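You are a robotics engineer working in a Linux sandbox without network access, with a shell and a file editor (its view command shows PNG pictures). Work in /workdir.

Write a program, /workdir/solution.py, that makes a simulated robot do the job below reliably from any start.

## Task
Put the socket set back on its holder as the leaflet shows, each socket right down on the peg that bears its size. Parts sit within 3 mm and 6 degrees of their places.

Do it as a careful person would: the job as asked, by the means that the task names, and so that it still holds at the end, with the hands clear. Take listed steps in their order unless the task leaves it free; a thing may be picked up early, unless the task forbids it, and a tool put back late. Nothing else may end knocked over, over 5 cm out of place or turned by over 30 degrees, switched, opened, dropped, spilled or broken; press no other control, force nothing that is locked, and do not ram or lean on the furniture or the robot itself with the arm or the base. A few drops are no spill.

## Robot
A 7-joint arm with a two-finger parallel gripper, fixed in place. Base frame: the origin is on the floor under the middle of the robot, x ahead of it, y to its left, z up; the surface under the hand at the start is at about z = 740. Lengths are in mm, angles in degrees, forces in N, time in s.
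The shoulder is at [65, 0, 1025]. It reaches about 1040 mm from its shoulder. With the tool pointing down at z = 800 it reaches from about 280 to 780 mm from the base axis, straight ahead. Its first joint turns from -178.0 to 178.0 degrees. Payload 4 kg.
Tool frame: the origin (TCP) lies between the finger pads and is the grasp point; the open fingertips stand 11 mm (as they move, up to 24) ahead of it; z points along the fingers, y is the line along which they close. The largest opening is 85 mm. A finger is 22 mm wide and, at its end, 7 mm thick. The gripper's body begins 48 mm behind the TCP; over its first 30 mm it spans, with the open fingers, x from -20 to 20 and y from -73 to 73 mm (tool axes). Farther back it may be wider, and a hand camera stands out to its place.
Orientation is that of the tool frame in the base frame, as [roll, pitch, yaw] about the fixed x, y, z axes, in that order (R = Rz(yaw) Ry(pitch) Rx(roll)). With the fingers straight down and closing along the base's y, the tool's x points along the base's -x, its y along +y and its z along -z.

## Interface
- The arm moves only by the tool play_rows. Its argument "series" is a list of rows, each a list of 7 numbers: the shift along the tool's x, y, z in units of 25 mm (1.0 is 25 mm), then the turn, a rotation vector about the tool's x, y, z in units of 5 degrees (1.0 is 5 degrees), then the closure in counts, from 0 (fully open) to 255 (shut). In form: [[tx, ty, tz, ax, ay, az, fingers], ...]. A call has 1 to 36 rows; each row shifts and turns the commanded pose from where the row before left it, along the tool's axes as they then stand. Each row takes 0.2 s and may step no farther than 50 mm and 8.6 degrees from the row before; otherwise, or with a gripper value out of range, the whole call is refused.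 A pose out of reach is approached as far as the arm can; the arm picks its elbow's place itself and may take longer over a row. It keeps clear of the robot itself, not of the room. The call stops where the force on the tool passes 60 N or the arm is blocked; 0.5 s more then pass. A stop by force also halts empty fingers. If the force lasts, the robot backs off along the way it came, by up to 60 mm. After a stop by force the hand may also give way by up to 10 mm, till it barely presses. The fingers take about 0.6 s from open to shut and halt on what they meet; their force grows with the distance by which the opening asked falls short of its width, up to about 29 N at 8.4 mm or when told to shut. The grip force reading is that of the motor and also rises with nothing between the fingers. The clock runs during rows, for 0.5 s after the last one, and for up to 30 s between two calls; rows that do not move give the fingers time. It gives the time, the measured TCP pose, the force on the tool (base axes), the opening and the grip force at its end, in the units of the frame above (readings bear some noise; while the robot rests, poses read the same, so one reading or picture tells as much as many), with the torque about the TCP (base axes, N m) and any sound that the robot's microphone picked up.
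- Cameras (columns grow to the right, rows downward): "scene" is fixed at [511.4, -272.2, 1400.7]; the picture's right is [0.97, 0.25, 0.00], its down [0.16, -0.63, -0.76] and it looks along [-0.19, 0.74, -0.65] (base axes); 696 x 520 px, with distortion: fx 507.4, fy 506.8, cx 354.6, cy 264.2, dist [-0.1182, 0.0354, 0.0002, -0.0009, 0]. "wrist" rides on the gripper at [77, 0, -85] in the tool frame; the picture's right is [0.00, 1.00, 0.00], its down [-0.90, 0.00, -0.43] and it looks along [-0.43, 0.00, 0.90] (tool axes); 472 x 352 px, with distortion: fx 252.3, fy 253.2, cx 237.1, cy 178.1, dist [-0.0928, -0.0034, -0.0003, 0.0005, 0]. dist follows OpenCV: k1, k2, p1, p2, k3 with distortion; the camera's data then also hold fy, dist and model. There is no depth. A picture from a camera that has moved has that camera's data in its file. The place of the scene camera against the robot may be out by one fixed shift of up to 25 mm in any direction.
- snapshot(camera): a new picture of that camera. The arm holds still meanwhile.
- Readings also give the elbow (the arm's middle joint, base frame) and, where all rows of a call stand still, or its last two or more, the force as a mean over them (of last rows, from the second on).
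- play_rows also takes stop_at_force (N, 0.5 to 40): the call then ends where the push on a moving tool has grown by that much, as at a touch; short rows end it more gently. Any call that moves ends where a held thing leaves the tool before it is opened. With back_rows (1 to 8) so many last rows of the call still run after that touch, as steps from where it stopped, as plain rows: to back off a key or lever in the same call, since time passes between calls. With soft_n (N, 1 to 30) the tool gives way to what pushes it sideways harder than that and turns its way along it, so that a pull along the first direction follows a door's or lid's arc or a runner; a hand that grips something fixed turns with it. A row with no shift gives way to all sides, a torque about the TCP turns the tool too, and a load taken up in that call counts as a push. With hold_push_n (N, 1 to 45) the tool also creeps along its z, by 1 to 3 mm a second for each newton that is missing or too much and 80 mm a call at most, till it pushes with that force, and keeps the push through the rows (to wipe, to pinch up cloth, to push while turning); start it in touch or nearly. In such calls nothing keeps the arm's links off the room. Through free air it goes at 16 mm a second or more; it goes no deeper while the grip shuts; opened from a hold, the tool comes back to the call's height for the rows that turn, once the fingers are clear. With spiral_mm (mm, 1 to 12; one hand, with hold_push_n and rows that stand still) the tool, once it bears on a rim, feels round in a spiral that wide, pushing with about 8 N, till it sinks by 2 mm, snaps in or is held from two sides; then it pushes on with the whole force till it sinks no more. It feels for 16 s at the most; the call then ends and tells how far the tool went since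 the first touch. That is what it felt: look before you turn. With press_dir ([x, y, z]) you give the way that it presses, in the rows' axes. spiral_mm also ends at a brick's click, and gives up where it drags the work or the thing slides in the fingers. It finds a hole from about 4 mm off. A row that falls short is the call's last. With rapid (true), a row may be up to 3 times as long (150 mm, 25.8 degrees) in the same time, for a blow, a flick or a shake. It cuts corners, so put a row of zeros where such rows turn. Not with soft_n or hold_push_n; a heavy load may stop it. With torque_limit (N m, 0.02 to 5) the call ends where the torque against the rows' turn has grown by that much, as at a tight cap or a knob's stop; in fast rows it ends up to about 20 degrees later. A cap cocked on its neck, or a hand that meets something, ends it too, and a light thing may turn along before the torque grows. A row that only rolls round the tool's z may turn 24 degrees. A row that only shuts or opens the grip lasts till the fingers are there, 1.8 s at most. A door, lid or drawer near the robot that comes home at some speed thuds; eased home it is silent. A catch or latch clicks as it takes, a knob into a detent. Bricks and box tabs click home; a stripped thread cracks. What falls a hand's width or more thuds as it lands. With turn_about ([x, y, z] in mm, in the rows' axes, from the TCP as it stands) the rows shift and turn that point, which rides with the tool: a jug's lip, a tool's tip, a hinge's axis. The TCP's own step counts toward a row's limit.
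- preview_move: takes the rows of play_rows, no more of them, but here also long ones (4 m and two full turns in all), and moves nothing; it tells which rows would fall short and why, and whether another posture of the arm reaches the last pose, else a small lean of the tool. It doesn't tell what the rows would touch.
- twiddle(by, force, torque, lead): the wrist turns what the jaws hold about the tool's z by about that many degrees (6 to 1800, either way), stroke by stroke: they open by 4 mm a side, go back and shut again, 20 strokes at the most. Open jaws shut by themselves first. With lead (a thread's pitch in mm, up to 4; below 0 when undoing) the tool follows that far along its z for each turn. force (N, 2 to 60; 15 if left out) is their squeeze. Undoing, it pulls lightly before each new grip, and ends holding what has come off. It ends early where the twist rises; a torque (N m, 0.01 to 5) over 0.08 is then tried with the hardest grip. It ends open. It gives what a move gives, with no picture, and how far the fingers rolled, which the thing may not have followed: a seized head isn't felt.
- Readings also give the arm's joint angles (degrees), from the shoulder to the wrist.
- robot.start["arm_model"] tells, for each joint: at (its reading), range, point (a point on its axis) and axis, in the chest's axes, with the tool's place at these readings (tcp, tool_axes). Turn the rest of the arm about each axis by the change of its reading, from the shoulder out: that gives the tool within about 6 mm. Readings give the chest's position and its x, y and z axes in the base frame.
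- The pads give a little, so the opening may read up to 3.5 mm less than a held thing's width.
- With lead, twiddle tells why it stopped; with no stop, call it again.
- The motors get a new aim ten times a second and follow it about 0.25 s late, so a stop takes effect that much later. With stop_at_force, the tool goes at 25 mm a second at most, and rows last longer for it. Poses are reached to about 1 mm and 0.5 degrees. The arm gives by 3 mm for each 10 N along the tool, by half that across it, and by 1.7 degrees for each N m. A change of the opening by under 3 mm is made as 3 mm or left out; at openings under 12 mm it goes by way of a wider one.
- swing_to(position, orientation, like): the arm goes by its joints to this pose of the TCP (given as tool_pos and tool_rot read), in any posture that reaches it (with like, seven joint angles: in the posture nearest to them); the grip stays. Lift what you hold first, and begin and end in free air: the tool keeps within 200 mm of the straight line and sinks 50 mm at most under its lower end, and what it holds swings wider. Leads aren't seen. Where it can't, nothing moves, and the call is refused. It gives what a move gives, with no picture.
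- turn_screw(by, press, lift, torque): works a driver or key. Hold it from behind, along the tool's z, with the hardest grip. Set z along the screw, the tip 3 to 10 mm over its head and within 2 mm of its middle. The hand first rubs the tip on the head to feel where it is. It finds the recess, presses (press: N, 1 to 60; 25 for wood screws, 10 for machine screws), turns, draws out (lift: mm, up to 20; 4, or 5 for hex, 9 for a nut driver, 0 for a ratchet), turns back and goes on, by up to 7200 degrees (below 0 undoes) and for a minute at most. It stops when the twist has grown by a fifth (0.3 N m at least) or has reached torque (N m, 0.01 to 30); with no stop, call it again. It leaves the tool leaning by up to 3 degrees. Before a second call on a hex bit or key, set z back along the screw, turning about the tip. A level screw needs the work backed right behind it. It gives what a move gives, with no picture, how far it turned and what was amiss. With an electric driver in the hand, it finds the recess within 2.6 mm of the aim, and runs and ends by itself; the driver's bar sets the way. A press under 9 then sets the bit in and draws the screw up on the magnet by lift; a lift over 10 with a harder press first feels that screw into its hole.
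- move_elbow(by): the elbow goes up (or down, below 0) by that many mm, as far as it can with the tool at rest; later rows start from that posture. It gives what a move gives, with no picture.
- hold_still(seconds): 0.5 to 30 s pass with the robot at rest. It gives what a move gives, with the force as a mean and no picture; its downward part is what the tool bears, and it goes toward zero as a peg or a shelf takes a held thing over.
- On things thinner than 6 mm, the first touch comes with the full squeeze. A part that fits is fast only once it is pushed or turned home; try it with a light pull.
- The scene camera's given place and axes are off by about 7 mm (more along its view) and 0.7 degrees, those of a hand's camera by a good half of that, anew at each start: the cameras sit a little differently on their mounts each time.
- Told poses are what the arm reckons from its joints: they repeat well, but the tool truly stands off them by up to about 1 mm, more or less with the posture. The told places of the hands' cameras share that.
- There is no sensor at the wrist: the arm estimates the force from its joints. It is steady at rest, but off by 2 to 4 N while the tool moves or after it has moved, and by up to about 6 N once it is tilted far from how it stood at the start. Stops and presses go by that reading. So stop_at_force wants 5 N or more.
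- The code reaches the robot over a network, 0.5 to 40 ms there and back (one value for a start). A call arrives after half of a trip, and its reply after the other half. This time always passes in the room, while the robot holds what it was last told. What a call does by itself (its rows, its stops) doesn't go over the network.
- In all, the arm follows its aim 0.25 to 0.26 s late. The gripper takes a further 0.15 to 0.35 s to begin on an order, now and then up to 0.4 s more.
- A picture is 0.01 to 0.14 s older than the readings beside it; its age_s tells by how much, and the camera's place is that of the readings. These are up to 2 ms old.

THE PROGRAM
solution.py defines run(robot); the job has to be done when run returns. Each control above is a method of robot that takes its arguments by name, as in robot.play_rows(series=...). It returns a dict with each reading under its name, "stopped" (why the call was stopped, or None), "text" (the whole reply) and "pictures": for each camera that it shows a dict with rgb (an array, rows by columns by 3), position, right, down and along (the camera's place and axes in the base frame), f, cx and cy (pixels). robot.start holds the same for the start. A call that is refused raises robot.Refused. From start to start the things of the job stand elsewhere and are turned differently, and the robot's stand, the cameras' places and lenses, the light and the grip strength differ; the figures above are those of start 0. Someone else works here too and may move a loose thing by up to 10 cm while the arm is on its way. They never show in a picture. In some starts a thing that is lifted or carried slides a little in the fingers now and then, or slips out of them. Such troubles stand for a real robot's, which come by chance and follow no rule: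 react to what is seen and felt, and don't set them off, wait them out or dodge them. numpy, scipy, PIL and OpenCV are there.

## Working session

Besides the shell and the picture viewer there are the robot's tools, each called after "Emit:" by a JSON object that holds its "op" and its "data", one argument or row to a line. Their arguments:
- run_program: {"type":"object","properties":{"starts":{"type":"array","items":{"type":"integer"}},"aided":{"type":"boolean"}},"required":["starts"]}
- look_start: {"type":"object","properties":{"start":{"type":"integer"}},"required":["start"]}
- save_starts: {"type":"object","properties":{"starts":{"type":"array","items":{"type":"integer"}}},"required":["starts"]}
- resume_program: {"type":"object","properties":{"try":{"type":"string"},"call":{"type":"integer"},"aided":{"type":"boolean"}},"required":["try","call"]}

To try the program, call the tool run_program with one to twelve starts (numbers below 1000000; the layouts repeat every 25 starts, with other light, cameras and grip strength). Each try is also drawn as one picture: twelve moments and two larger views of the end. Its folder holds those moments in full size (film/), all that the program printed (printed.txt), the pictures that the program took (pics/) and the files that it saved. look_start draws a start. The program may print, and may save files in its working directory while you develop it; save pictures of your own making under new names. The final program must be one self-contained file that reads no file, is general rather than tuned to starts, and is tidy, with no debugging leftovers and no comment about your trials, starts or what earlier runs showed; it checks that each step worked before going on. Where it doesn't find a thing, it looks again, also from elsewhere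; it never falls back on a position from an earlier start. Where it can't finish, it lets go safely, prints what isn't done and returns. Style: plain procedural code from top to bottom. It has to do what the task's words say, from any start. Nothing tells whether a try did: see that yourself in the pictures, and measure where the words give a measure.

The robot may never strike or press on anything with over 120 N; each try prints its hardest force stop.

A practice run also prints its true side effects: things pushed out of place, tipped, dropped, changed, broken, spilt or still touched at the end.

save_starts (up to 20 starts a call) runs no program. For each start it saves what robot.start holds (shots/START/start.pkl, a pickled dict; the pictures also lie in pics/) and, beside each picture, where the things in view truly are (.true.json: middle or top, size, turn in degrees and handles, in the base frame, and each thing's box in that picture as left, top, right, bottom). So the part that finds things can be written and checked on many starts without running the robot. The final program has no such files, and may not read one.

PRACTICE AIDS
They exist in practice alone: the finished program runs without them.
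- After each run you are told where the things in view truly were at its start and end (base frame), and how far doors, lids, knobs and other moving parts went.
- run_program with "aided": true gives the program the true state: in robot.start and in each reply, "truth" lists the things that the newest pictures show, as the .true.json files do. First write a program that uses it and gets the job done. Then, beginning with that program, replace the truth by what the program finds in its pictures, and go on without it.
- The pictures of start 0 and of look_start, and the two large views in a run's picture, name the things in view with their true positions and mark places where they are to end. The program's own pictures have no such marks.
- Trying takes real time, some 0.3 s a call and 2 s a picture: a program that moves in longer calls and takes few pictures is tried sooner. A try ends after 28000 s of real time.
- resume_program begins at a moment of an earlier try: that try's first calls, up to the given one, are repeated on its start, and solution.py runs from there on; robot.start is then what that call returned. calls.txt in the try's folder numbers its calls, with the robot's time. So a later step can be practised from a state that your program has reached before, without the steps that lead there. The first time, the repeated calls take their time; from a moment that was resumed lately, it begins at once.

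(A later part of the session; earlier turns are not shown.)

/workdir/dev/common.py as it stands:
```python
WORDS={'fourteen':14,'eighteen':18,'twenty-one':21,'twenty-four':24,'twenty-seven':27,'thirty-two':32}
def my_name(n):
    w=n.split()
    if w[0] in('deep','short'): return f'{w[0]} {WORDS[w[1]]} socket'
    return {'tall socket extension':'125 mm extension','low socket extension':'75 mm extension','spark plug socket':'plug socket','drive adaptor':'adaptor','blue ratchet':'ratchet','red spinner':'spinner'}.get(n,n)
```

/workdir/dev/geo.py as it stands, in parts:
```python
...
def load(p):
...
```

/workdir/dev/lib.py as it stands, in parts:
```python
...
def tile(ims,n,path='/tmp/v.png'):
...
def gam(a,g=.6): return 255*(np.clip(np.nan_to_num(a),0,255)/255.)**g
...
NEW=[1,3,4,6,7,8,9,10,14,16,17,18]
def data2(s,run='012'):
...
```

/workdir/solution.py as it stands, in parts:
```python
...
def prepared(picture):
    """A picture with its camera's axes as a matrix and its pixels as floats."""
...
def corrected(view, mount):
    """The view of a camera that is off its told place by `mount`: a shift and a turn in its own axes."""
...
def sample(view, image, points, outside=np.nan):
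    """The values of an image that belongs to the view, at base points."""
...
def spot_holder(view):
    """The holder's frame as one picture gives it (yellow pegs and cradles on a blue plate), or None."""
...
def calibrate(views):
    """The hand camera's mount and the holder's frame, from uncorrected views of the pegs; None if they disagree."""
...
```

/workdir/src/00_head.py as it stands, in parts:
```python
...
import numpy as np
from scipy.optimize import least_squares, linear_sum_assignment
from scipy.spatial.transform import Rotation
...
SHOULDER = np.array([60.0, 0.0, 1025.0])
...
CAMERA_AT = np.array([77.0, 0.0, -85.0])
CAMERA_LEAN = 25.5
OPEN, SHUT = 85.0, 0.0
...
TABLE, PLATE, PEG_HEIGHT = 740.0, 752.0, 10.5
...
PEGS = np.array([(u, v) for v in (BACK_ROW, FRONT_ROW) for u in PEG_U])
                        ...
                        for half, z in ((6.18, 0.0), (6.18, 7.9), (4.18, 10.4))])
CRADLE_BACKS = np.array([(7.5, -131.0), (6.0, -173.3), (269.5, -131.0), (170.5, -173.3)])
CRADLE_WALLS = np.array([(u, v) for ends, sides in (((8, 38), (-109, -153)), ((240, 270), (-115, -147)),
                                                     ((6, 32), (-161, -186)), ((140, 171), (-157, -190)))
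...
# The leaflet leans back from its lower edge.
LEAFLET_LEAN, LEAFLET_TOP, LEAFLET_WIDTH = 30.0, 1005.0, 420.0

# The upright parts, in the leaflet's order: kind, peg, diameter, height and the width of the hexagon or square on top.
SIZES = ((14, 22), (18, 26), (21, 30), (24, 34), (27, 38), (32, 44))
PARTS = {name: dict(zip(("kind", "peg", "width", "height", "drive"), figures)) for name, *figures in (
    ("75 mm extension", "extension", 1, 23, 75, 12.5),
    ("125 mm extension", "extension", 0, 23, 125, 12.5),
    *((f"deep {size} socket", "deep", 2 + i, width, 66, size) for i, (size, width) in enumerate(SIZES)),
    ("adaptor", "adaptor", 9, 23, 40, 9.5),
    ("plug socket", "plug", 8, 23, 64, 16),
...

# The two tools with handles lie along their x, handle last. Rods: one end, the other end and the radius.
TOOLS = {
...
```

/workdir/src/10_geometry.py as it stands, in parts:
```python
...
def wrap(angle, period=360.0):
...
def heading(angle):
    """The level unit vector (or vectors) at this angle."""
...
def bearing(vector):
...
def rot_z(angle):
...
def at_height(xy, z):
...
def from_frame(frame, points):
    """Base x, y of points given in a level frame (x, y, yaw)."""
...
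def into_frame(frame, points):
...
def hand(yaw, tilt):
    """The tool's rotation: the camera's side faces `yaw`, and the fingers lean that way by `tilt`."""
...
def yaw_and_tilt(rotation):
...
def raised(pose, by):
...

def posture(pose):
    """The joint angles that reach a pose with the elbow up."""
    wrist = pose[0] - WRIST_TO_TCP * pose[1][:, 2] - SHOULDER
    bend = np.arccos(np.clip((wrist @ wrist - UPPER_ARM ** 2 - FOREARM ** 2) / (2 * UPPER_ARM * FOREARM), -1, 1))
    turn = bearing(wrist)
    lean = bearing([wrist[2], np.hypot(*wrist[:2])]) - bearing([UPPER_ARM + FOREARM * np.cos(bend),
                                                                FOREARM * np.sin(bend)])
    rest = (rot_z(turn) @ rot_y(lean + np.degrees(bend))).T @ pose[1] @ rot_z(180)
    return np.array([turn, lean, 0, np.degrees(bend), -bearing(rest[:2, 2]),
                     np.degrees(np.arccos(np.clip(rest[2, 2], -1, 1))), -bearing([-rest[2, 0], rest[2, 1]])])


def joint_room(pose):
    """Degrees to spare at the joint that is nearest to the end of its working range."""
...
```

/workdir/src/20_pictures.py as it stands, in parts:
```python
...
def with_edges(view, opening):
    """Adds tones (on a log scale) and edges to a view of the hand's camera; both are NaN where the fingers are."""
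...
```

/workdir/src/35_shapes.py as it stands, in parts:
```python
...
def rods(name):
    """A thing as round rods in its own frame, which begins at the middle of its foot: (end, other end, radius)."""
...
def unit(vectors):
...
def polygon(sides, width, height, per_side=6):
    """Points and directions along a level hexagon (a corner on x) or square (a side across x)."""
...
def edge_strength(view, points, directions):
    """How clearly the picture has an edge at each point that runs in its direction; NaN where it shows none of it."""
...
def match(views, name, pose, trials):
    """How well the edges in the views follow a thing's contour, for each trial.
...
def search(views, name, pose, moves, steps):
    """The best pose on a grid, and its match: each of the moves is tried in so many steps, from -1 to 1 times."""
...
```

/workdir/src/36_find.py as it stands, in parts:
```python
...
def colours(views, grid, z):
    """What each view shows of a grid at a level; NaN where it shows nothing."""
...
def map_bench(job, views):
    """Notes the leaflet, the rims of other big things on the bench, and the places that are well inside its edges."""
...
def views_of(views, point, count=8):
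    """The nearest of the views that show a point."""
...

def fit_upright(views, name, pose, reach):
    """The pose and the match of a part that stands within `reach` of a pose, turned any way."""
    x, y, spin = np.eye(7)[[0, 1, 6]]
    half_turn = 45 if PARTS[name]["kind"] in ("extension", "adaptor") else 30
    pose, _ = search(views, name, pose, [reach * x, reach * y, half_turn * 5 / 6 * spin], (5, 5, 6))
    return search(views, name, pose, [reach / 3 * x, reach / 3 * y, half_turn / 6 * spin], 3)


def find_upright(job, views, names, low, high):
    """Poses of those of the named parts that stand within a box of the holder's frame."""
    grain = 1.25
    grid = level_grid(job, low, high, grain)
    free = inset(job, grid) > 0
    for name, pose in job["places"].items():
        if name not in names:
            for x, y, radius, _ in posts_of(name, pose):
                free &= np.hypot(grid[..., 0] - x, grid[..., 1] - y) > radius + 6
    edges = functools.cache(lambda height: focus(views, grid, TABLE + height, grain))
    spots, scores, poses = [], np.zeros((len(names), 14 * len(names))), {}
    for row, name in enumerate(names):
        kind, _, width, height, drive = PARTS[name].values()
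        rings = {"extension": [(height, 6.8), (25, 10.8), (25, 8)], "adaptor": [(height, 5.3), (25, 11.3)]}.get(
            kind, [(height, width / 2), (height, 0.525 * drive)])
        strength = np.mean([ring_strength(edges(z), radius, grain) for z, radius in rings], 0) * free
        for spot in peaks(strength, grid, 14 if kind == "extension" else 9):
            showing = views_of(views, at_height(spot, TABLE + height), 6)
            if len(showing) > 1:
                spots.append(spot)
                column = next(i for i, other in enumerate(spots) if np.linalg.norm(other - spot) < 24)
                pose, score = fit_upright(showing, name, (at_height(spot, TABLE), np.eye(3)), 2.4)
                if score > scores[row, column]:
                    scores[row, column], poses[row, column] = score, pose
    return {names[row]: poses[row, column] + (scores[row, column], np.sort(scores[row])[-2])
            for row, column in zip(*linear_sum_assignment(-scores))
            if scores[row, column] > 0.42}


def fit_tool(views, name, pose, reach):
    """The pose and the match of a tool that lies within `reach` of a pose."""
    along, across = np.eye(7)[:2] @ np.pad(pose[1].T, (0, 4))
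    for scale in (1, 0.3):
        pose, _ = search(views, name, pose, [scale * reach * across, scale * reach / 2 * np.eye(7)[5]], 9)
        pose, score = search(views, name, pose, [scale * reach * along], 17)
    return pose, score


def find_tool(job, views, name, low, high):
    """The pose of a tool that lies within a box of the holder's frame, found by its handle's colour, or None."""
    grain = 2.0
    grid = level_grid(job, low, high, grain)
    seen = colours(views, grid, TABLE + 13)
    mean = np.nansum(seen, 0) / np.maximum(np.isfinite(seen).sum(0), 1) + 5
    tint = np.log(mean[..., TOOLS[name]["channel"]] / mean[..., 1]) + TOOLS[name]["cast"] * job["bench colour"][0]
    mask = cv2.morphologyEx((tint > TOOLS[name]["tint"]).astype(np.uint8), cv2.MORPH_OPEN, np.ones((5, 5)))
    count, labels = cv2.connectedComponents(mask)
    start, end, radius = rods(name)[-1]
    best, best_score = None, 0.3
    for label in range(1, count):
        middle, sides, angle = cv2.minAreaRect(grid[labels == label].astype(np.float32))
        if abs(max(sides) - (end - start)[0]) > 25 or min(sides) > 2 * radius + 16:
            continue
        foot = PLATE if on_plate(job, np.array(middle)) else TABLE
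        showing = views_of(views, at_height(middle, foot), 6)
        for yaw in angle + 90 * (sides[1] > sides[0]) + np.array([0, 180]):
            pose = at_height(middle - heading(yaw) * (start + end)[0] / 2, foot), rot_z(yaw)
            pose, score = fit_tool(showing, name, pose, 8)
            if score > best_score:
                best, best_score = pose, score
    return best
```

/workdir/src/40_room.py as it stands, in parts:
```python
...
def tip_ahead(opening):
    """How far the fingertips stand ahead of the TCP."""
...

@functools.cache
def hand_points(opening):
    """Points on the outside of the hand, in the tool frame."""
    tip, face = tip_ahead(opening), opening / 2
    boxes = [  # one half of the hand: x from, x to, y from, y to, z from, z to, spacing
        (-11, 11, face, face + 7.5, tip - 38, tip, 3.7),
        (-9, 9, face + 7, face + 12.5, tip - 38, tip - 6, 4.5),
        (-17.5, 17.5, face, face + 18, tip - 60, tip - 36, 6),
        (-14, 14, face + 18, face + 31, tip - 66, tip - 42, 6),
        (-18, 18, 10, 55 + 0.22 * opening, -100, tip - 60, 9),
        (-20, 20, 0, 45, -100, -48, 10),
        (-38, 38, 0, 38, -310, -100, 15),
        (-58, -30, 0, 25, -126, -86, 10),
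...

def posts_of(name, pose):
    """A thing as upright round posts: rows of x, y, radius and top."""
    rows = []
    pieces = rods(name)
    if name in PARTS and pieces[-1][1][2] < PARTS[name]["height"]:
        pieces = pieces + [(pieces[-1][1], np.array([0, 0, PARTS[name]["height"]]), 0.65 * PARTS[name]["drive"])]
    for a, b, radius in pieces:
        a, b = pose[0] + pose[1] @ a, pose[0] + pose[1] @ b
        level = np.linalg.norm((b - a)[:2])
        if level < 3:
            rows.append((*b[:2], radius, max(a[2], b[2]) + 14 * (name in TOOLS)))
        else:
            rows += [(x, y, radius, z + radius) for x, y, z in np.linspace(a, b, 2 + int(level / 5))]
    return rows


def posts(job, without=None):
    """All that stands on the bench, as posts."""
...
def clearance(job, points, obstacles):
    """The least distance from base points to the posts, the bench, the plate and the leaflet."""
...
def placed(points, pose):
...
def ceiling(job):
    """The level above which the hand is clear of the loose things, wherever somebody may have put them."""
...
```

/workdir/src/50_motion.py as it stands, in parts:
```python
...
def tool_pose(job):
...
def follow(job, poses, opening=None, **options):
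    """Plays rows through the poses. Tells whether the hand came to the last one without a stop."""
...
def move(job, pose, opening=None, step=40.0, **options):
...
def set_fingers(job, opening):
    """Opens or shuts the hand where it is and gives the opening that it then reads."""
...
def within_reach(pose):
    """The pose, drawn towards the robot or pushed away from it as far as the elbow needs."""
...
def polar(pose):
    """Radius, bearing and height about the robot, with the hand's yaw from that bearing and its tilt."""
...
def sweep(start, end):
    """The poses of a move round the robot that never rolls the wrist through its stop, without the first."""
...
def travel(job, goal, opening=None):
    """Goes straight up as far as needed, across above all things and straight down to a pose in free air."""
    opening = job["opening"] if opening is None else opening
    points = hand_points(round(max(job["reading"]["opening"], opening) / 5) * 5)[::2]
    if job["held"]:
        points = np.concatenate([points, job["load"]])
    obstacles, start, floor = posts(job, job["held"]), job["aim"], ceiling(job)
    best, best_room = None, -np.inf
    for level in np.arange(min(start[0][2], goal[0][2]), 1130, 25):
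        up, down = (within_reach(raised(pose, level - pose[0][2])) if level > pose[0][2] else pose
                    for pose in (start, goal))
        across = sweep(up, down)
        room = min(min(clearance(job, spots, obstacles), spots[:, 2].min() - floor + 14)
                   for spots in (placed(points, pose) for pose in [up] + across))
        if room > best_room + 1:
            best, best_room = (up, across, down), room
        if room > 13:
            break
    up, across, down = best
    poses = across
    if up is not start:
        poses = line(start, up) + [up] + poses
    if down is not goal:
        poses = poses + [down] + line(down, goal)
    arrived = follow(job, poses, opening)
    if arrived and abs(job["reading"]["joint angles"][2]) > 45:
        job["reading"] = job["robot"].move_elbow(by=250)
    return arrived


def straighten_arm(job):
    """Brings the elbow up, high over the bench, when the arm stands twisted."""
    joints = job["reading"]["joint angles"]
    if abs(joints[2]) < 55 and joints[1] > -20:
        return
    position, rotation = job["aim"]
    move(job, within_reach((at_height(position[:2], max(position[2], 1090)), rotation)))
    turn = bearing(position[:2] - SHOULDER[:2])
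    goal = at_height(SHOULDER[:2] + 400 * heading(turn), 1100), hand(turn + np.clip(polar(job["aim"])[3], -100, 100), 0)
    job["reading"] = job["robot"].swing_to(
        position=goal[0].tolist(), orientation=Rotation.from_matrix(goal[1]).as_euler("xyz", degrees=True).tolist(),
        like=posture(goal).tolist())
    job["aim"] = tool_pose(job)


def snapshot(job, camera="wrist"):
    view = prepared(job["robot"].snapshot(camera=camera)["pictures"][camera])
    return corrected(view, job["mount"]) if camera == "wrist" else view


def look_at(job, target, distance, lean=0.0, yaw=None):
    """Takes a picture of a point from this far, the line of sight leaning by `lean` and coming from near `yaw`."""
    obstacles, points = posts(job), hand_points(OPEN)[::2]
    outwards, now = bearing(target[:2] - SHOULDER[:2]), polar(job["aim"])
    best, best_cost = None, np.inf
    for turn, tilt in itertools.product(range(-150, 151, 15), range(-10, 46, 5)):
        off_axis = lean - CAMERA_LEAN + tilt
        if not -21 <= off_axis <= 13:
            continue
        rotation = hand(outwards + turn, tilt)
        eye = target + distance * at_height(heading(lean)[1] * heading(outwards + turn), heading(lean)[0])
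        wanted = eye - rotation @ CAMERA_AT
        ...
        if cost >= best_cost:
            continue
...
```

```bash
cd /workdir && python - <<'EOF'
s=open('src/00_head.py').read()
s=s.replace("from scipy.optimize import least_squares, linear_sum_assignment","from scipy.optimize import least_squares, linear_sum_assignment")
s=s.replace("CRADLE_BACKS = np.array([(7.5, -131.0), (6.0, -173.3), (269.5, -131.0), (170.5, -173.3)])\n","")
s=s.replace("""LEAFLET_LEAN, LEAFLET_TOP, LEAFLET_WIDTH = 30.0, 1005.0, 420.0
""","""LEAFLET_LEAN, LEAFLET_TOP, LEAFLET_WIDTH = 30.0, 1005.0, 420.0

# The stretch of bench that is searched, in the holder's frame, and the height allowed for other things on it.
BENCH_LOW, BENCH_HIGH = np.array([-340.0, -380.0]), np.array([600.0, 240.0])
CLUTTER_HEIGHT = 60.0
""")
a=s.index('# The two tools')
s=s[:a]+'''# The two tools lie along their x, handle last: their rods (end, other end, radius), their place on the holder,
# and the colour channel in which the handle stands out, by how much.
TOOLS = {
    "ratchet": dict(rods=[((-110, 0, 2), (-110, 0, 22), 17), ((-93, 0, 12), (17, 0, 12), 7),
                          ((17, 0, 12), (126.5, 0, 12), 12)], home=(138.5, -131.0), channel=2, tint=0.36),
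    "spinner": dict(rods=[((-81, 0, 13.5), (-17, 0, 13.5), 7), ((-17, 0, 13.5), (81, 0, 13.5), 13.5)],
                    home=(88.0, -173.3), channel=0, tint=0.4)}
ORDER = [*PARTS, *TOOLS]
'''
open('src/00_head.py','w').write(s)

s=open('src/10_geometry.py').read()
s=s.replace('''def posture(pose):''','''def composed(outer, inner):
    return outer[0] + outer[1] @ inner[0], outer[1] @ inner[1]


def inverse(pose):
    return -pose[1].T @ pose[0], pose[1].T


def turned(pose, pivot, angle):
    """The pose, turned about the vertical through a point."""
    return pivot + rot_z(angle) @ (pose[0] - pivot), rot_z(angle) @ pose[1]


def outwards(point):
    """The bearing of a point from the robot."""
    return bearing(point[:2] - SHOULDER[:2])


def posture(pose):''')
open('src/10_geometry.py','w').write(s)

s=open('src/36_find.py').read()
s=s.replace('''def fit_upright(views, name, pose, reach):
    """The pose and the match of a part that stands within `reach` of a pose, turned any way."""
    x, y, spin = np.eye(7)[[0, 1, 6]]
    half_turn = 45 if PARTS[name]["kind"] in ("extension", "adaptor") else 30
    pose, _ = search(views, name, pose, [reach * x, reach * y, half_turn * 5 / 6 * spin], (5, 5, 6))
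    return search(views, name, pose, [reach / 3 * x, reach / 3 * y, half_turn / 6 * spin], 3)
''','''def finish_agrees(job, views, name, pose):
    """From 1 down to 0.5: how well a part's upper face is as black or as bright as that part should be."""
    kind, _, width, height, drive = PARTS[name].values()
    radius, z = {"extension": (9.7, 26), "adaptor": (10, 24)}.get(kind, (width / 4 + 0.28 * drive, height))
    ring = placed(at_height(radius * heading(np.arange(0, 360, 20)), z), pose)
    tones = np.array([sample(view, view["tones"], ring) for view in views])
    if not np.isfinite(tones).any():
        return 0.5
    shade = (np.exp(np.nanmedian(tones)) - 15) / job["bench colour"][1]
    return 1 - 0.5 * np.clip((shade - 0.45) / 0.3 if kind in ("deep", "adaptor") else (0.42 - shade) / 0.2, 0, 1)


def fit_upright(job, views, name, pose, reach, steps=5):
    """The pose and the match of a part that stands within `reach` of a pose, turned any way."""
    half_turn = 45 if PARTS[name]["kind"] in ("extension", "adaptor") else 30
    pose, _ = search(views, name, pose, [reach * SHIFT_X, reach * SHIFT_Y, half_turn * 5 / 6 * SPIN], (steps, steps, 6))
    fine = 1.3 * reach / (steps - 1)
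    pose, score = search(views, name, pose, [fine * SHIFT_X, fine * SHIFT_Y, half_turn / 6 * SPIN], 3)
    return pose, score * finish_agrees(job, views, name, pose)
''')
s=s.replace("fit_upright(showing, name,","fit_upright(job, showing, name,")
s=s.replace('''    return {names[row]: poses[row, column] + (scores[row, column], np.sort(scores[row])[-2])
            for row, column in zip(*linear_sum_assignment(-scores))
            if scores[row, column] > 0.42}''','''    return {names[row]: poses[row, column] for row, column in zip(*linear_sum_assignment(-scores))
            if scores[row, column] > FOUND}''')
s=s.replace('''    along, across = np.eye(7)[:2] @ np.pad(pose[1].T, (0, 4))
    for scale in (1, 0.3):
        pose, _ = search(views, name, pose, [scale * reach * across, scale * reach / 2 * np.eye(7)[5]], 9)''','''    along, across = np.pad(pose[1].T[:2], ((0, 0), (0, 4)))
    for scale in (1, 0.3, 0.1):
        pose, _ = search(views, name, pose, [scale * reach * across, scale * reach / 2 * TURN_Z], 9)''')
s=s.replace('''    tint = np.log(mean[..., TOOLS[name]["channel"]] / mean[..., 1]) + TOOLS[name]["cast"] * job["bench colour"][0]
''','''    channel = TOOLS[name]["channel"]
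    tint = np.log(mean[..., channel] / mean[..., 1]) + (channel - 1) * job["bench colour"][0]
''')
s=s.replace("best, best_score = None, 0.3\n","best, best_score = None, FOUND\n")
open('src/36_find.py','w').write(s)

s=open('src/00_head.py').read()
s+='''
# The ways in which a fit may change a pose, and the least match of edges at which a thing counts as found.
SHIFT_X, SHIFT_Y, SHIFT_Z, TURN_X, TURN_Y, TURN_Z, SPIN = np.eye(7)
FOUND = 0.42
'''
open('src/00_head.py','w').write(s)

s=open('src/50_motion.py').read()
s=s.replace('''def snapshot(job, camera="wrist"):
    view = prepared(job["robot"].snapshot(camera=camera)["pictures"][camera])
    return corrected(view, job["mount"]) if camera == "wrist" else view
''','''def snapshot(job):
    view = prepared(job["robot"].snapshot(camera="wrist")["pictures"]["wrist"])
    return with_edges(corrected(view, job["mount"]), job["reading"]["opening"])
''')
a=s.index('def look_at')
s=s[:a]+'''def look_at(job, target, distance, lean=0.0, side=0.0):
    """Takes a picture of a point from this far. The line of sight leans by `lean`, and comes from the far side of
    the point as the robot sees it, turned by about `side`."""
    obstacles, points = posts(job), hand_points(OPEN)[::2]
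    best, best_cost = None, np.inf
    for turn, tilt in itertools.product(sorted(range(-150, 151, 15), key=lambda a: abs(a - side)), range(-10, 46, 5)):
        off_axis = lean - CAMERA_LEAN + tilt
        cost = abs(off_axis) / 6 + abs(turn - side) / (4 if lean else 12)
        if not -21 <= off_axis <= 13 or cost >= best_cost:
            continue
        rotation = hand(outwards(target) + turn, tilt)
        back = at_height(heading(lean)[1] * heading(outwards(target) + turn), heading(lean)[0])
        wanted = target + distance * back - rotation @ CAMERA_AT
        rise = max(0.0, ceiling(job) - placed(points, (wanted, rotation))[:, 2].min())
        for extra in (0, 20, 40, 70, 100):
            pose = within_reach((wanted + back / back[2] * (rise + extra), rotation))
            if joint_room(pose) > 0 and clearance(job, placed(points, pose), obstacles) > 14:
                cost += (rise + extra) / 4 + np.linalg.norm(np.cross(pose[0] - wanted, back)) / 1.5
                if cost < best_cost:
                    best, best_cost = pose, cost
                break
    if best is not None:
        travel(job, best, OPEN)
    return snapshot(job)
'''
s=s.replace('''        points = np.concatenate([points, job["load"]])''','''        points = np.concatenate([points, placed(body_points(job["held"]), job["grip"])])''')
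s=s.replace("turn = bearing(position[:2] - SHOULDER[:2])","turn = outwards(position)")
open('src/50_motion.py','w').write(s)

s=open('src/40_room.py').read()
s=s.replace('''def posts_of(''','''@functools.cache
def body_points(name):
    """Points on the outside of a thing, in its own frame."""
    points = []
    for a, b, radius in rods(name):
        across = np.cross(unit(b - a), [0, 1, 0])
        ring = radius * heading(np.arange(0, 360, 30)) @ [across, [0, 1, 0]]
        points += [middle + ring for middle in np.linspace(a, b, 2 + int(np.linalg.norm(b - a) / 12))]
    return np.concatenate(points).astype(np.float32)


def posts_of(''')
open('src/40_room.py','w').write(s)
EOF
cat > src/55_look.py <<'EOF'


# ---------------------------------------------------------------- looking for things

def view_from_above(job, place, distance=350, lean=0.0, side=0.0):
    """A picture of a place on the bench, given in the holder's frame."""
    return look_at(job, at_height(from_frame(job["holder"], place), TABLE), distance, lean, side)


def scan_bench(job, shift=0.0):
    return [view_from_above(job, (u + shift, v - shift / 2))
            for i, u in enumerate((-230, -85, 60, 205, 350, 495)) for v in (-310, -150, 30)[::(-1) ** i]]


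def locate_holder(job):
    """Finds the holder roughly: from the room's camera, else by looking round from high up."""
    frame = spot_holder(prepared(job["robot"].start["pictures"]["scene"]))
    if frame is None:
        frame = spot_holder(prepared(job["robot"].snapshot(camera="scene")["pictures"]["scene"]))
    for turn in np.arange(5) * 35 - 30:
        if frame is not None:
            break
        follow(job, sweep(job["aim"], (at_height(SHOULDER[:2] + 430 * heading(turn), 1110), hand(turn, 25))), OPEN)
        frame = spot_holder(snapshot(job))
    return frame


def find_things(job, views, names, low, high):
    """Notes where the named things are, as far as the views show them within a box of the holder's frame."""
    found = {name: find_tool(job, views, name, low, high) for name in names if name in TOOLS}
    found = {name: pose for name, pose in found.items() if pose is not None}
    job["places"].update(found)
    if set(names) & set(PARTS):
        found.update(find_upright(job, views, [name for name in names if name in PARTS], low, high))
    job["places"].update(found)
    return set(found)


def survey(job):
    """Measures the hand camera's mount, the holder and the bench, and finds the things. Tells whether it could."""
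    straighten_arm(job)
    job["holder"] = locate_holder(job)
    if job["holder"] is None:
        return False
    job["leaflet"] = np.r_[from_frame(job["holder"], [150, 70]), job["holder"][2]], 350
    way, views = np.sign(polar(job["aim"])[3]) or 1, []
    for shift in (0, 50):
        for side, lean, distance in ((120, 20, 300), (45, 25, 330), (-120, 20, 300), (-45, 0, 300)):
            views.append(view_from_above(job, (150 + shift, -50 - shift), distance, lean, side * way))
        views += scan_bench(job, shift)
        fit = calibrate(views)
        if fit is not None:
            job["holder"] = fit[1]
            true_views = [corrected(view, fit[0]) for view in views]
            if map_bench(job, true_views):
                job["mount"] = fit[0]
                find_things(job, true_views, ORDER, BENCH_LOW, BENCH_HIGH)
                return True
    return False


def search_for(job, name, near=None):
    """Looks round a point for a thing that is not where it was, then over the whole bench."""
    last = job["places"].pop(name, None)
    near = near if near is not None or last is None else last[0]
    views = []
    if near is not None:
        place, reach = into_frame(job["holder"], near), 160 if name in PARTS else 260
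        views = [view_from_above(job, np.clip(place + step, BENCH_LOW + 60, BENCH_HIGH - [60, 180]), 290)
                 for step in ((0, 0), (90, 60), (90, -100), (-90, -100), (-90, 60))]
        if find_things(job, views, [name], place - reach, place + reach):
            return True
    views += scan_bench(job, 35)
    return name in find_things(job, views, [other for other in ORDER if other not in job["done"]],
                               BENCH_LOW, BENCH_HIGH)


def top_of(name, pose):
    return pose[0] + pose[1][:, 2] * (PARTS[name]["height"] if name in PARTS else 12)


def square_scores(views, pose):
    """How clearly the rim of the square at the bottom of a socket shows, for each of the three ways it can lie."""
    scores = []
    for turn in (0, 60, 120):
        rotation = pose[1] @ rot_z(turn)
        inner, rim = (placed(polygon(4, width, 12, 8)[0], (pose[0], rotation)) for width in (10.4, 12.7))
        directions = polygon(4, 10.4, 12, 8)[1] @ rotation.T
        scores.append(np.mean([np.nan_to_num(edge_strength(view, inner, directions) + np.mean(
            sample(view, view["tones"], rim) - sample(view, view["tones"], inner), -1)) for view in views]))
    return np.array(scores)


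def measure_part(job, name):
    """Close views of an upright part and its exact pose, which is None if that part does not stand there."""
    pose = job["places"][name]
    views = [look_at(job, top_of(name, pose), 135, 25, side) for side in (45, -45)]
    pose, score = fit_upright(job, views, name, pose, 5, 9)
    if score < 0.7 * FOUND:
        return views, None
    views.append(look_at(job, top_of(name, pose), 120, 0, -30))
    rivals = [other for other in PARTS if other not in job["done"]
              and abs(PARTS[other]["height"] - PARTS[name]["height"]) < 13]
    fits = {other: fit_upright(job, views, other, pose, 1.6) for other in {name, *rivals}}
    best = max(fits, key=lambda other: fits[other][1] + 0.08 * (other == name))
    pose, score = fits[best]
    if score < FOUND:
        return views, None
    if best != name:
        job["places"][name], job["places"][best] = job["places"].get(best, pose), pose
        return views, None
    for scale in (1, 0.4):
        pose, _ = search(views, name, pose, [0.6 * scale * SHIFT_X, 0.6 * scale * SHIFT_Y, 4 * scale * SPIN], 5)
    if PARTS[name]["kind"] in ("extension", "adaptor"):
        return views, pose
    for side in (15, 60, -75):
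        views.append(look_at(job, top_of(name, pose), 120, 0, side))
        scores = square_scores(views[2:], pose)
        if np.diff(np.sort(scores))[-1] > 0.35:
            break
    return views, (pose[0], pose[1] @ rot_z(60 * scores.argmax()))


def measure_tool(job, name):
    """Close views of a tool and its exact pose, which is None if it does not lie there."""
    pose = job["places"][name]
    views = [look_at(job, top_of(name, pose) + along * pose[1][:, 0], 190, lean, side)
             for along, lean, side in ((-50, 15, 45), (0, 0, 0), (50, 15, -45))]
    pose, score = fit_tool(views, name, pose, 6)
    return views, pose if score > FOUND else None


def still_there(job, views, name):
    """Tells whether the views leave it likely that a thing is where it was last seen."""
    pose = job["places"][name]
    showing = views_of(views, top_of(name, pose), 3)
    if not showing:
        return True
    if name in TOOLS or pose[1][2, 2] < 0.9:
        return search(showing, name, pose, [2 * SHIFT_X, 2 * SHIFT_Y], 5)[1] > 0.25
    return fit_upright(job, showing, name, pose, 2.4)[1] > 0.25


def inspect(job, name):
    """Measures a thing from close by and checks those round it. Tells whether it was found."""
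    for _ in range(4):
        if name not in job["places"] and not search_for(job, name):
            return False
        expected = job["places"][name]
        views, pose = (measure_tool if name in TOOLS else measure_part)(job, name)
        if pose is not None:
            job["places"][name] = pose
            views.append(look_at(job, pose[0], 300))
            moved = [other for other, place in job["places"].items()
                     if other not in job["done"] and np.linalg.norm(place[0] - pose[0]) < 230
                     and not still_there(job, views[-1:] if other == name else views, other)]
            for other in moved:
                search_for(job, other)
            if name not in moved:
                return True
        elif job["places"][name] is expected:
            search_for(job, name)
    return False
EOF
cat > src/60_grasp.py <<'EOF'


# ---------------------------------------------------------------- taking things

def grip_point(name):
    """The point of a thing that goes between the pads, in its own frame, and the thing's width there."""
    if name in TOOLS:
        return {"ratchet": (np.array([-5.0, 0, 14]), 14), "spinner": (np.array([15.0, 0, 15]), 27)}[name]
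    kind, _, width, height, _ = PARTS[name].values()
    z, width = {"extension": (height - 35, 16), "adaptor": (21, width)}.get(kind, (height - 13, width))
    return np.array([0.0, 0, z]), width


def homes(job, name):
    """The poses in which a thing sits right on the holder."""
    place = TOOLS[name]["home"] if name in TOOLS else PEGS[PARTS[name]["peg"]]
    position = at_height(from_frame(job["holder"], place), PLATE)
    return [(position, rot_z(job["holder"][2] + turn)) for turn in range(0, 90 if name in TOOLS else 360, 90)]


def pose_cost(job, pose, opening, obstacles, swing=0.0, pivot=None):
    """What speaks against bringing the hand down to a pose, and swinging it a little there; inf if it can't be done."""
    room = min(joint_room(pose), joint_room(raised(pose, 60)), joint_room(raised(pose, 110)) + 6)
    if room < 0:
        return np.inf
    poses = [turned(pose, pivot, angle) for angle in (-swing, swing)] if swing else [pose]
    gap = min(clearance(job, placed(hand_points(round(opening)), each), obstacles) for each in poses)
    if gap < 1.2:
        return np.inf
    return 24 / min(gap, 10) + max(0, 12 - room) / 3 + max(0, abs(posture(pose)[6]) - 80) / 20


def grasps(job, name):
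    """The ways to take a thing where it is, as (cost, tool pose, opening), by tilt."""
    pose, (point, width) = job["places"][name], grip_point(name)
    point, obstacles = placed(point, pose), posts(job, name)
    upright = name in PARTS and pose[1][2, 2] > 0.9
    axis = bearing(pose[1][:, 0 if name in TOOLS else 2])
    for tilt in (0, 10, 20, -10, 28, 35, 42):
        options = []
        for yaw in np.arange(0, 360, 7.5) + bearing(pose[1][:, 0]) if upright else (axis, axis + 180):
            rotation = hand(yaw, tilt)
            for penalty, margin, lift in ((0, 7, 0), (3, 4, 0), (5, 4, 3), (8, 2.5, 4.5)):
                tool = point + [0, 0, lift] - rotation[:, 2] * (tip_ahead(width) - 11), rotation
                cost = pose_cost(job, tool, width + 2 * margin, obstacles)
                if cost < np.inf:
                    options.append((cost + penalty + abs(tilt) / 8, tool, width + 2 * margin))
                if cost < 8 or joint_room(tool) < 0:
                    break
        yield tilt, options


def best_goal(job, name, grip, goals, obstacles):
    """(cost, goal) for the best of a thing's goals, with the thing in the hand at `grip`."""
    costs = [pose_cost(job, composed(goal, inverse(grip)), grip_point(name)[1] + 7, obstacles,
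                       5 if name in PARTS else 0, goal[0]) for goal in goals]
    return min(costs), goals[int(np.argmin(costs))]


def plan_grasp(job, name, goals):
    """The best (tool pose, opening) for taking a thing so that it can be set down at one of the goals, or None."""
    best, best_cost, obstacles = None, np.inf, posts(job, name)
    for tilt, options in grasps(job, name):
        for cost, tool, opening in sorted(options, key=lambda option: option[0]):
            if cost + 2.4 >= best_cost:
                break
            cost += best_goal(job, name, composed(inverse(tool), job["places"][name]), goals, obstacles)[0]
            if cost < best_cost:
                best, best_cost = (tool, opening), cost
        if best_cost < 6.5 + abs(tilt) / 8:
            break
    return best


def back_off(job, by=70.0):
    """Goes straight up, as far as the arm can of that."""
    move(job, within_reach(raised(job["aim"], by)), step=25)


def holding(job):
    return abs(job["reading"]["opening"] - grip_point(job["held"])[1] + 0.5) < 3.2


def take(job, name, tool, opening):
    """Grips a thing at a planned pose. Tells whether it is in the hand."""
    pose = job["places"][name]
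    above = max(top for _, _, _, top in posts_of(name, pose)) - tool[0][2] + 45
    if not travel(job, raised(tool, above), opening):
        back_off(job)
        return False
    if not still_there(job, [snapshot(job)], name):
        return False
    if not move(job, tool, step=10, stop_at_force=12):
        back_off(job)
        return False
    set_fingers(job, SHUT)
    job["held"], job["grip"] = name, composed(inverse(tool_pose(job)), pose)
    if not holding(job):
        let_go(job, opening + 6)
        return False
    del job["places"][name]
    job["seen grip"] = fit_in_hand(job)[0]
    return True


def let_go(job, opening):
    set_fingers(job, opening)
    job["held"] = None
    back_off(job, 45)


def fit_in_hand(job):
    """The pose in the tool frame in which the hand's camera shows the held thing, and the match."""
    name, view, tool = job["held"], snapshot(job), tool_pose(job)
    pose, closing = composed(tool, job["grip"]), tool[1][:, 1]
    for scale in (1, 0.45, 0.2, 0.08):
        pivot = top_of(name, pose)
        sight = unit(pivot - view["position"])
        moves = [np.r_[8 * np.cross(closing, sight), 0, 0, 0, 0], np.r_[7 * sight, 0, 0, 0, 0],
                 np.r_[np.radians(12) * np.cross(closing, pose[0] - pivot), 12 * closing, 0]]
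        pose, _ = search([view], name, pose, scale * np.array(moves), (17, 7, 9))
        pose, score = search([view], name, pose, [min(scale, 0.3) * np.r_[4 * closing, 0, 0, 0, 0], 12 * scale * SPIN], 9)
    return composed(inverse(tool), pose), score
EOF
cat > src/70_place.py <<'EOF'


# ---------------------------------------------------------------- setting things down

def press(job, force, goal, swings=(0, 0, 0, 0, 0), **options):
    """Pushes the held thing down while it swings about its axis. Gives how far it is then above its goal."""
    start = job["aim"]
    poses = [turned(start, goal[0], angle) for angle in swings]
    follow(job, poses, hold_push_n=force, press_dir=(-start[1][2]).tolist(), **options)
    return composed(tool_pose(job), job["grip"])[0][2] - goal[0][2]


def put_on_holder(job, name):
    """Carries the held thing to its place and pushes it home."""
    cost, goal = best_goal(job, name, job["grip"], homes(job, name), posts(job))
    above = PEG_HEIGHT if name in PARTS else 20
    if not travel(job, raised(composed(goal, inverse(job["grip"])), above + 12)):
        return False
    seen, score = fit_in_hand(job)
    move(job, raised(composed(goal, inverse(job["grip"])), above + 2), step=10)
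    left = press(job, 18, goal)
    if left > 1:
        left = press(job, 18, goal, (1.5, 3, 4.5, 3, 1.5, 0, -1.5, -3, -4.5, -3, -1.5, 0))
    if left > 1:
        left = press(job, 28, goal, (1.5, 3, 4.5, 3, 1.5, 0, -1.5, -3, -4.5, -3, -1.5, 0))
    job["places"][name] = goal
    let_go(job, grip_point(name)[1] + 7)
    snapshot(job)
    return True
EOF
cat > src/90_run.py <<'EOF'


# ---------------------------------------------------------------- the job

def put_back(job, name):
    for _ in range(3):
        if not inspect(job, name):
            return False
        plan = plan_grasp(job, name, homes(job, name))
        if plan is None:
            return False
        if take(job, name, *plan) and put_on_holder(job, name):
            return True
    return False


def run(robot):
    job = dict(robot=robot, reading=robot.start, opening=OPEN, mount=np.zeros(6), places={}, clutter=[], done=set(),
               held=None)
    job["aim"] = tool_pose(job)
    if survey(job):
        for name in ORDER:
            if put_back(job, name):
                job["done"].add(name)
    view_from_above(job, (150, -80), 330)
    print("Not done:", [name for name in ORDER if name not in job["done"]])
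EOF
cat > dev/debug.py <<'EOF'

# ---- development logging (not part of the final program)
import time as _time
_LOG=open('log.txt','w'); _T={}; _J={}; _N=[0,0]
def log(*a):
    j=_J.get('job'); print(f"[{_N[0]}|{j['reading']['t'] if j else 0:.0f}]",*a,file=_LOG,flush=True)
def _f(x,n=1): return np.round(np.asarray(x,float),n).tolist()
class _Robot:
    def __init__(s,r): s.r=r; s.start=r.start; s.Refused=r.Refused
    def __getattr__(s,k):
        f=getattr(s.r,k)
        def g(**kw):
            r=f(**kw); _N[0]+=1
            if k=='snapshot':
                _N[1]+=1; _T.clear(); _T.update({my_name(t['name']):t for t in r.get('truth') or []})
            elif r.get('stopped') or 'sound' in r['text'].lower() or 'heard' in r['text'].lower(): log('  CALL',k,r.get('stopped'),_f(r['ft_force']),[l for l in r['text'].split('\n') if 'sound' in l.lower() or 'heard' in l.lower()])
            return r
        return g
def _true(name):
    t=_T.get(name)
    return t and (np.array(t['centre']),t['yaw'],t['tilt'])
def _mid(name,pose): return pose[0]+pose[1][:,2]*(PARTS[name]['height']/2 if name in PARTS else {'ratchet':18,'spinner':13}[name])
def _err(name,pose):
    t=_true(name)
    if not t: return ''
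    return f"true-est {_f(t[0]-_mid(name,pose))} yaw {wrap(t[1]-bearing(pose[1][:,0]),90):.0f} tilt {t[2]}"
def _wrap(fn,after):
    if fn not in globals(): return
    orig=globals()[fn]
    def g(job,*a,**k):
        _J['job']=job; t=_time.time(); r=orig(job,*a,**k); m=after(job,a,k,r)
        if m is not None: log(fn,m)
        return r
    globals()[fn]=g
def _rel(job,g,g0):
    n=job['held']; p=grip_point(n)[0]; return f"d {_f(placed(p,g)-placed(p,g0))} r {_f(Rotation.from_matrix(g[1]@g0[1].T).as_rotvec(degrees=True))}"
_wrap('survey',lambda j,a,k,r:f"{r} holder {_f(j['holder'],2)} mount {_f(j['mount'],2)} missing {[n for n in ORDER if n not in j['places']]}")
_wrap('search_for',lambda j,a,k,r:f"{a[0]} {r} {_f(j['places'][a[0]][0]) if r else ''} pic {_N[1]}")
_wrap('measure_part',lambda j,a,k,r:f"{a[0]} {len(r[0])} views "+('NONE' if r[1] is None else _err(a[0],r[1])))
_wrap('measure_tool',lambda j,a,k,r:f"{a[0]} "+('NONE' if r[1] is None else f"{_f(into_frame(j['holder'],r[1][0]))} {wrap(bearing(r[1][1][:,0])-j['holder'][2]):.1f} "+_err(a[0],r[1])))
_wrap('plan_grasp',lambda j,a,k,r:'NONE' if r is None else f"tilt {yaw_and_tilt(r[0][1])[1]:.0f} q {_f(posture(r[0])[3:],0)} open {r[1]} gap {clearance(j,placed(hand_points(round(r[1])),r[0]),posts(j,a[0])):.1f}")
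_wrap('take',lambda j,a,k,r:f"{r} opening {j['reading']['opening']}")
_wrap('fit_in_hand',lambda j,a,k,r:f"{_rel(j,r[0],j['grip'])} score {r[1]:.2f} open {j['reading']['opening']} tq {j['reading']['torque']} F {j['reading']['ft_force']} pic {_N[1]} "+_err(j['held'],composed(tool_pose(j),j['grip'])))
_wrap('press',lambda j,a,k,r:f"{a[0]} left {r:.1f} F {j['reading']['ft_force']} open {j['reading']['opening']} xy {_f((composed(tool_pose(j),j['grip'])[0]-a[1][0])[:2])}")
_wrap('put_on_holder',lambda j,a,k,r:f"{r} "+(_err(a[0],j['places'][a[0]]) if a[0] in j['places'] else ''))
_wrap('put_back',lambda j,a,k,r:f"{a[0]} {r}\n")
_run=run
def run(robot):
    _run(_Robot(robot))
EOF
cat > dev/build.sh <<'EOF'
#!/bin/bash
cd /workdir
if [ "$1" = final ]; then cat src/*.py > solution.py; else cat src/*.py dev/common.py dev/debug.py $1 > solution.py; fi
python -c "import ast;ast.parse(open('solution.py').read())" && (python -m pyflakes solution.py 2>/dev/null; wc -l solution.py)
EOF
chmod +x dev/build.sh; dev/build.sh; OMP_NUM_THREADS=1 python - <<'EOF'
exec(open('dev/lib.py').read())
d=data2(4); views=[with_edges(v,85) for v in d['views']]
job=dict(holder=d['holder'],places={},done=set(),held=None)
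map_bench(job,views); print(len(find_things(job,views,ORDER,BENCH_LOW,BENCH_HIGH)), max(np.linalg.norm(job['places'][n][0][:2]-d['T'][n]['centre'][:2]) for n in PARTS))
for n in ORDER:
    t=time.time(); p=plan_grasp(job,n,homes(job,n))
    if p is None: print(n,None); continue
    c,g=best_goal(job,n,composed(inverse(p[0]),job['places'][n]),homes(job,n),posts(job,n))
    print(n,np.round(yaw_and_tilt(p[0][1])),p[1],round(c,1),round(time.time()-t,1)); job['places'][n]=g
EOF
```

```text
1291 solution.py
18 1.5582511099849523
75 mm extension [-38.   0.] 30 2.4 0.1
125 mm extension [-8.  0.] 30 2.7 0.1
deep 14 socket [5. 0.] 36 2.4 0.1
deep 18 socket [42.  0.] 40 2.4 0.1
deep 21 socket [92. 10.] 44 2.4 0.2
deep 24 socket [35.  0.] 48 2.4 0.1
deep 27 socket [30.  0.] 52 2.4 0.2
deep 32 socket [13.  0.] 58 2.4 0.1
adaptor None
plug socket [ 5. 10.] 37 2.4 0.2
short 14 socket [-8. 20.] 36 3.6 0.6
short 18 socket [60.  0.] 40 4.0 0.7
short 21 socket [ 35. -10.] 44 5.3 2.2
short 24 socket [78. 10.] 48 4.3 0.6
short 27 socket [32. 10.] 52 3.7 0.7
short 32 socket [65.  0.] 58 5.7 0.7
ratchet None
spinner [-43.   0.] 41 5.2 0.1
```

```bash
cd /workdir && cat > /tmp/p.py <<'EOF'
exec(open('dev/lib.py').read())
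import multiprocessing as mp
cv2.setNumThreads(1)
def one(s):
    d=data2(s); views=[with_edges(v,85) for v in d['views']]
    job=dict(holder=d['holder'],places={},done=set(),held=None)
    map_bench(job,views); find_things(job,views,ORDER,BENCH_LOW,BENCH_HIGH)
    for n in PARTS: job['places'][n]=(job['places'][n][0],rot_z(d['T'][n]['yaw']))
    return job
with mp.Pool(2) as P: pickle.dump(dict(zip(NEW,P.map(one,NEW))),open('cache/jobs.pkl','wb'))
EOF
OMP_NUM_THREADS=1 python /tmp/p.py; cat > /tmp/q.py <<'EOF'
exec(open('dev/lib.py').read())
J=pickle.load(open('cache/jobs.pkl','rb'))
for s,job in J.items():
  out=[]
  for n in ORDER:
    p=plan_grasp(job,n,homes(job,n))
    if p is None:
        G=[(t,len(o)) for t,o in grasps(job,n)]; out.append(f"\n   {n} None {G} r={np.linalg.norm(job['places'][n][0][:2]-SHOULDER[:2]):.0f} leaf {into_frame(job['leaflet'][0],job['places'][n][0]).round()}\n"); job['places'][n]=homes(job,n)[0]; continue
    c,g=best_goal(job,n,composed(inverse(p[0]),job['places'][n]),homes(job,n),posts(job,n))
    out.append(f"{yaw_and_tilt(p[0][1])[1]:.0f}/{pose_cost(job,p[0],p[1],posts(job,n)):.0f}/{c:.0f}"); job['places'][n]=g
  print(s,*out)
EOF
python /tmp/q.py
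```

```text
1 0/2/2 0/2/2 0/2/2 0/2/2 0/2/2 0/2/2 10/5/2 0/2/2 0/2/5 20/2/3 0/2/3 0/2/4 0/2/4 10/2/4 0/2/5 0/2/6 
   ratchet None [(0, 2), (10, 0), (20, 0), (-10, 0), (28, 0), (35, 0), (42, 0)] r=398 leaf [  30. -342.]
 0/4/7
3 0/3/2 0/2/2 0/2/2 0/2/2 0/2/2 0/2/2 0/2/2 0/2/2 0/3/5 0/2/2 0/2/3 0/2/4 0/4/4 -10/2/6 10/2/4 0/2/6 
   ratchet None [(0, 0), (10, 0), (20, 0), (-10, 0), (28, 0), (35, 0), (42, 0)] r=315 leaf [ -48. -343.]
 -10/8/4
4 0/2/2 0/2/3 0/2/2 0/2/2 10/2/2 0/2/2 0/2/2 0/2/2 
   adaptor None [(0, 0), (10, 0), (20, 0), (-10, 0), (28, 0), (35, 0), (42, 0)] r=715 leaf [-159.  -64.]
 10/2/2 10/4/5 0/2/4 0/3/4 10/2/4 10/2/4 0/2/6 
   ratchet None [(0, 2), (10, 6), (20, 4), (-10, 6), (28, 4), (35, 4), (42, 2)] r=425 leaf [ -68. -341.]
 0/5/5
6 20/2/2 10/2/2 0/2/2 0/2/2 0/2/2 0/2/2 0/2/2 0/2/2 20/3/4 10/2/2 0/3/3 0/2/4 0/2/4 20/3/6 10/2/4 0/2/6 
   ratchet None [(0, 5), (10, 6), (20, 4), (-10, 6), (28, 3), (35, 3), (42, 2)] r=428 leaf [  39. -335.]
 0/4/5
7 0/2/2 10/2/2 10/2/2 0/2/2 10/2/2 10/2/2 0/2/2 0/2/2 10/3/5 0/2/2 0/2/3 0/2/4 0/2/4 42/5/14 10/2/4 0/2/6 
   ratchet None [(0, 2), (10, 6), (20, 4), (-10, 6), (28, 4), (35, 4), (42, 4)] r=422 leaf [  49. -324.]
 0/6/5
8 0/2/2 0/2/2 0/2/2 0/2/2 0/2/2 0/2/2 0/2/2 0/2/2 -10/7/4 10/2/2 0/2/3 0/2/4 0/2/4 10/2/5 10/2/4 0/2/6 
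   ratchet None [(0, 5), (10, 6), (20, 4), (-10, 6), (28, 4), (35, 4), (42, 4)] r=394 leaf [ -63. -336.]
 0/4/7
9 0/2/2 10/2/2 0/2/2 0/2/2 0/2/2 10/2/2 10/4/3 0/2/2 10/3/5 0/2/2 10/2/5 0/2/4 0/2/4 20/22/4 10/2/4 0/2/6 
   ratchet None [(0, 2), (10, 6), (20, 4), (-10, 6), (28, 4), (35, 4), (42, 4)] r=384 leaf [ 141. -374.]
 0/4/7
10 0/2/2 0/2/3 0/2/2 0/2/2 10/2/2 0/3/2 0/2/2 0/2/2 0/2/5 20/2/2 10/2/5 0/2/4 0/4/4 10/7/5 10/2/4 0/2/6 
   ratchet None [(0, 2), (10, 6), (20, 4), (-10, 6), (28, 4), (35, 4), (42, 2)] r=426 leaf [  57. -360.]
 0/4/6
14 0/3/2 0/2/2 0/2/2 0/2/2 0/2/2 0/2/2 0/2/2 0/2/2 0/10/6 0/2/2 0/2/3 -10/6/4 0/3/4 0/2/5 10/2/4 0/2/6 
   ratchet None [(0, 5), (10, 7), (20, 4), (-10, 6), (28, 4), (35, 2), (42, 0)] r=333 leaf [ -13. -343.]
 0/7/6
16 0/2/2 0/2/2 0/2/2 0/2/2 0/2/2 0/2/2 0/2/2 0/3/2 10/3/5 0/2/2 0/2/3 0/2/4 0/2/4 0/2/5 0/2/5 0/2/6 
   ratchet None [(0, 2), (10, 1), (20, 1), (-10, 1), (28, 0), (35, 0), (42, 0)] r=317 leaf [ -88. -344.]
 0/7/7
17 0/2/2 0/2/3 0/2/2 0/2/2 10/2/2 0/2/2 0/2/2 0/2/2 0/2/5 0/2/2 0/2/3 0/2/4 0/2/4 0/2/5 0/2/5 0/2/6 
   ratchet None [(0, 4), (10, 6), (20, 4), (-10, 6), (28, 4), (35, 4), (42, 2)] r=439 leaf [-257. -337.]
 0/5/5
18 0/2/2 10/2/2 0/2/2 0/2/2 0/2/2 0/2/2 0/3/2 0/2/2 10/3/5 20/3/3 0/2/3 0/2/4 0/2/4 
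   short 24 socket None [(0, 0), (10, 0), (20, 0), (-10, 0), (28, 0), (35, 0), (42, 0)] r=716 leaf [-214.  -71.]
 10/2/4 0/2/6 
   ratchet None [(0, 6), (10, 6), (20, 4), (-10, 6), (28, 3), (35, 3), (42, 2)] r=478 leaf [-227. -341.]
 0/6/5
```

```bash
cd /workdir && cat > /tmp/a.py <<'EOF'
exec(open('dev/lib.py').read())
k=5
U,V=np.meshgrid(np.arange(-5,285,1/k),np.arange(-100,-200,-1/k))
acc={z:[] for z in (752,762,768,774)}
for s in NEW[:6]:
    d=data2(s); views=[with_edges(v,85) for v in d['views']]+[with_edges(v,85) for x in d['close'].values() for v in x[:1]]
    g=from_frame(d['holder'],np.dstack([U,V]))
    views=[v for v in views if np.linalg.norm(into_frame(d['holder'],v['position'])-[140,-150])<220 and v['position'][2]>1000]
    for z in acc: acc[z].append(np.nanmean(colours(views,g,z),0))
ims=[]
for z in (762,768,774):
    im=gam(np.nanmean(acc[z],0)*1.3).copy()
    for u in range(0,285,10): im[:(14 if u%50==0 else 6),(u+5)*k]=255
    for v in range(0,100,10): im[v*k,:(14 if v%50==0 else 6)]=255
    ims.append(im)
tile(ims,1)
EOF
python /tmp/a.py 2>/dev/null
```

```text
(no output)
```

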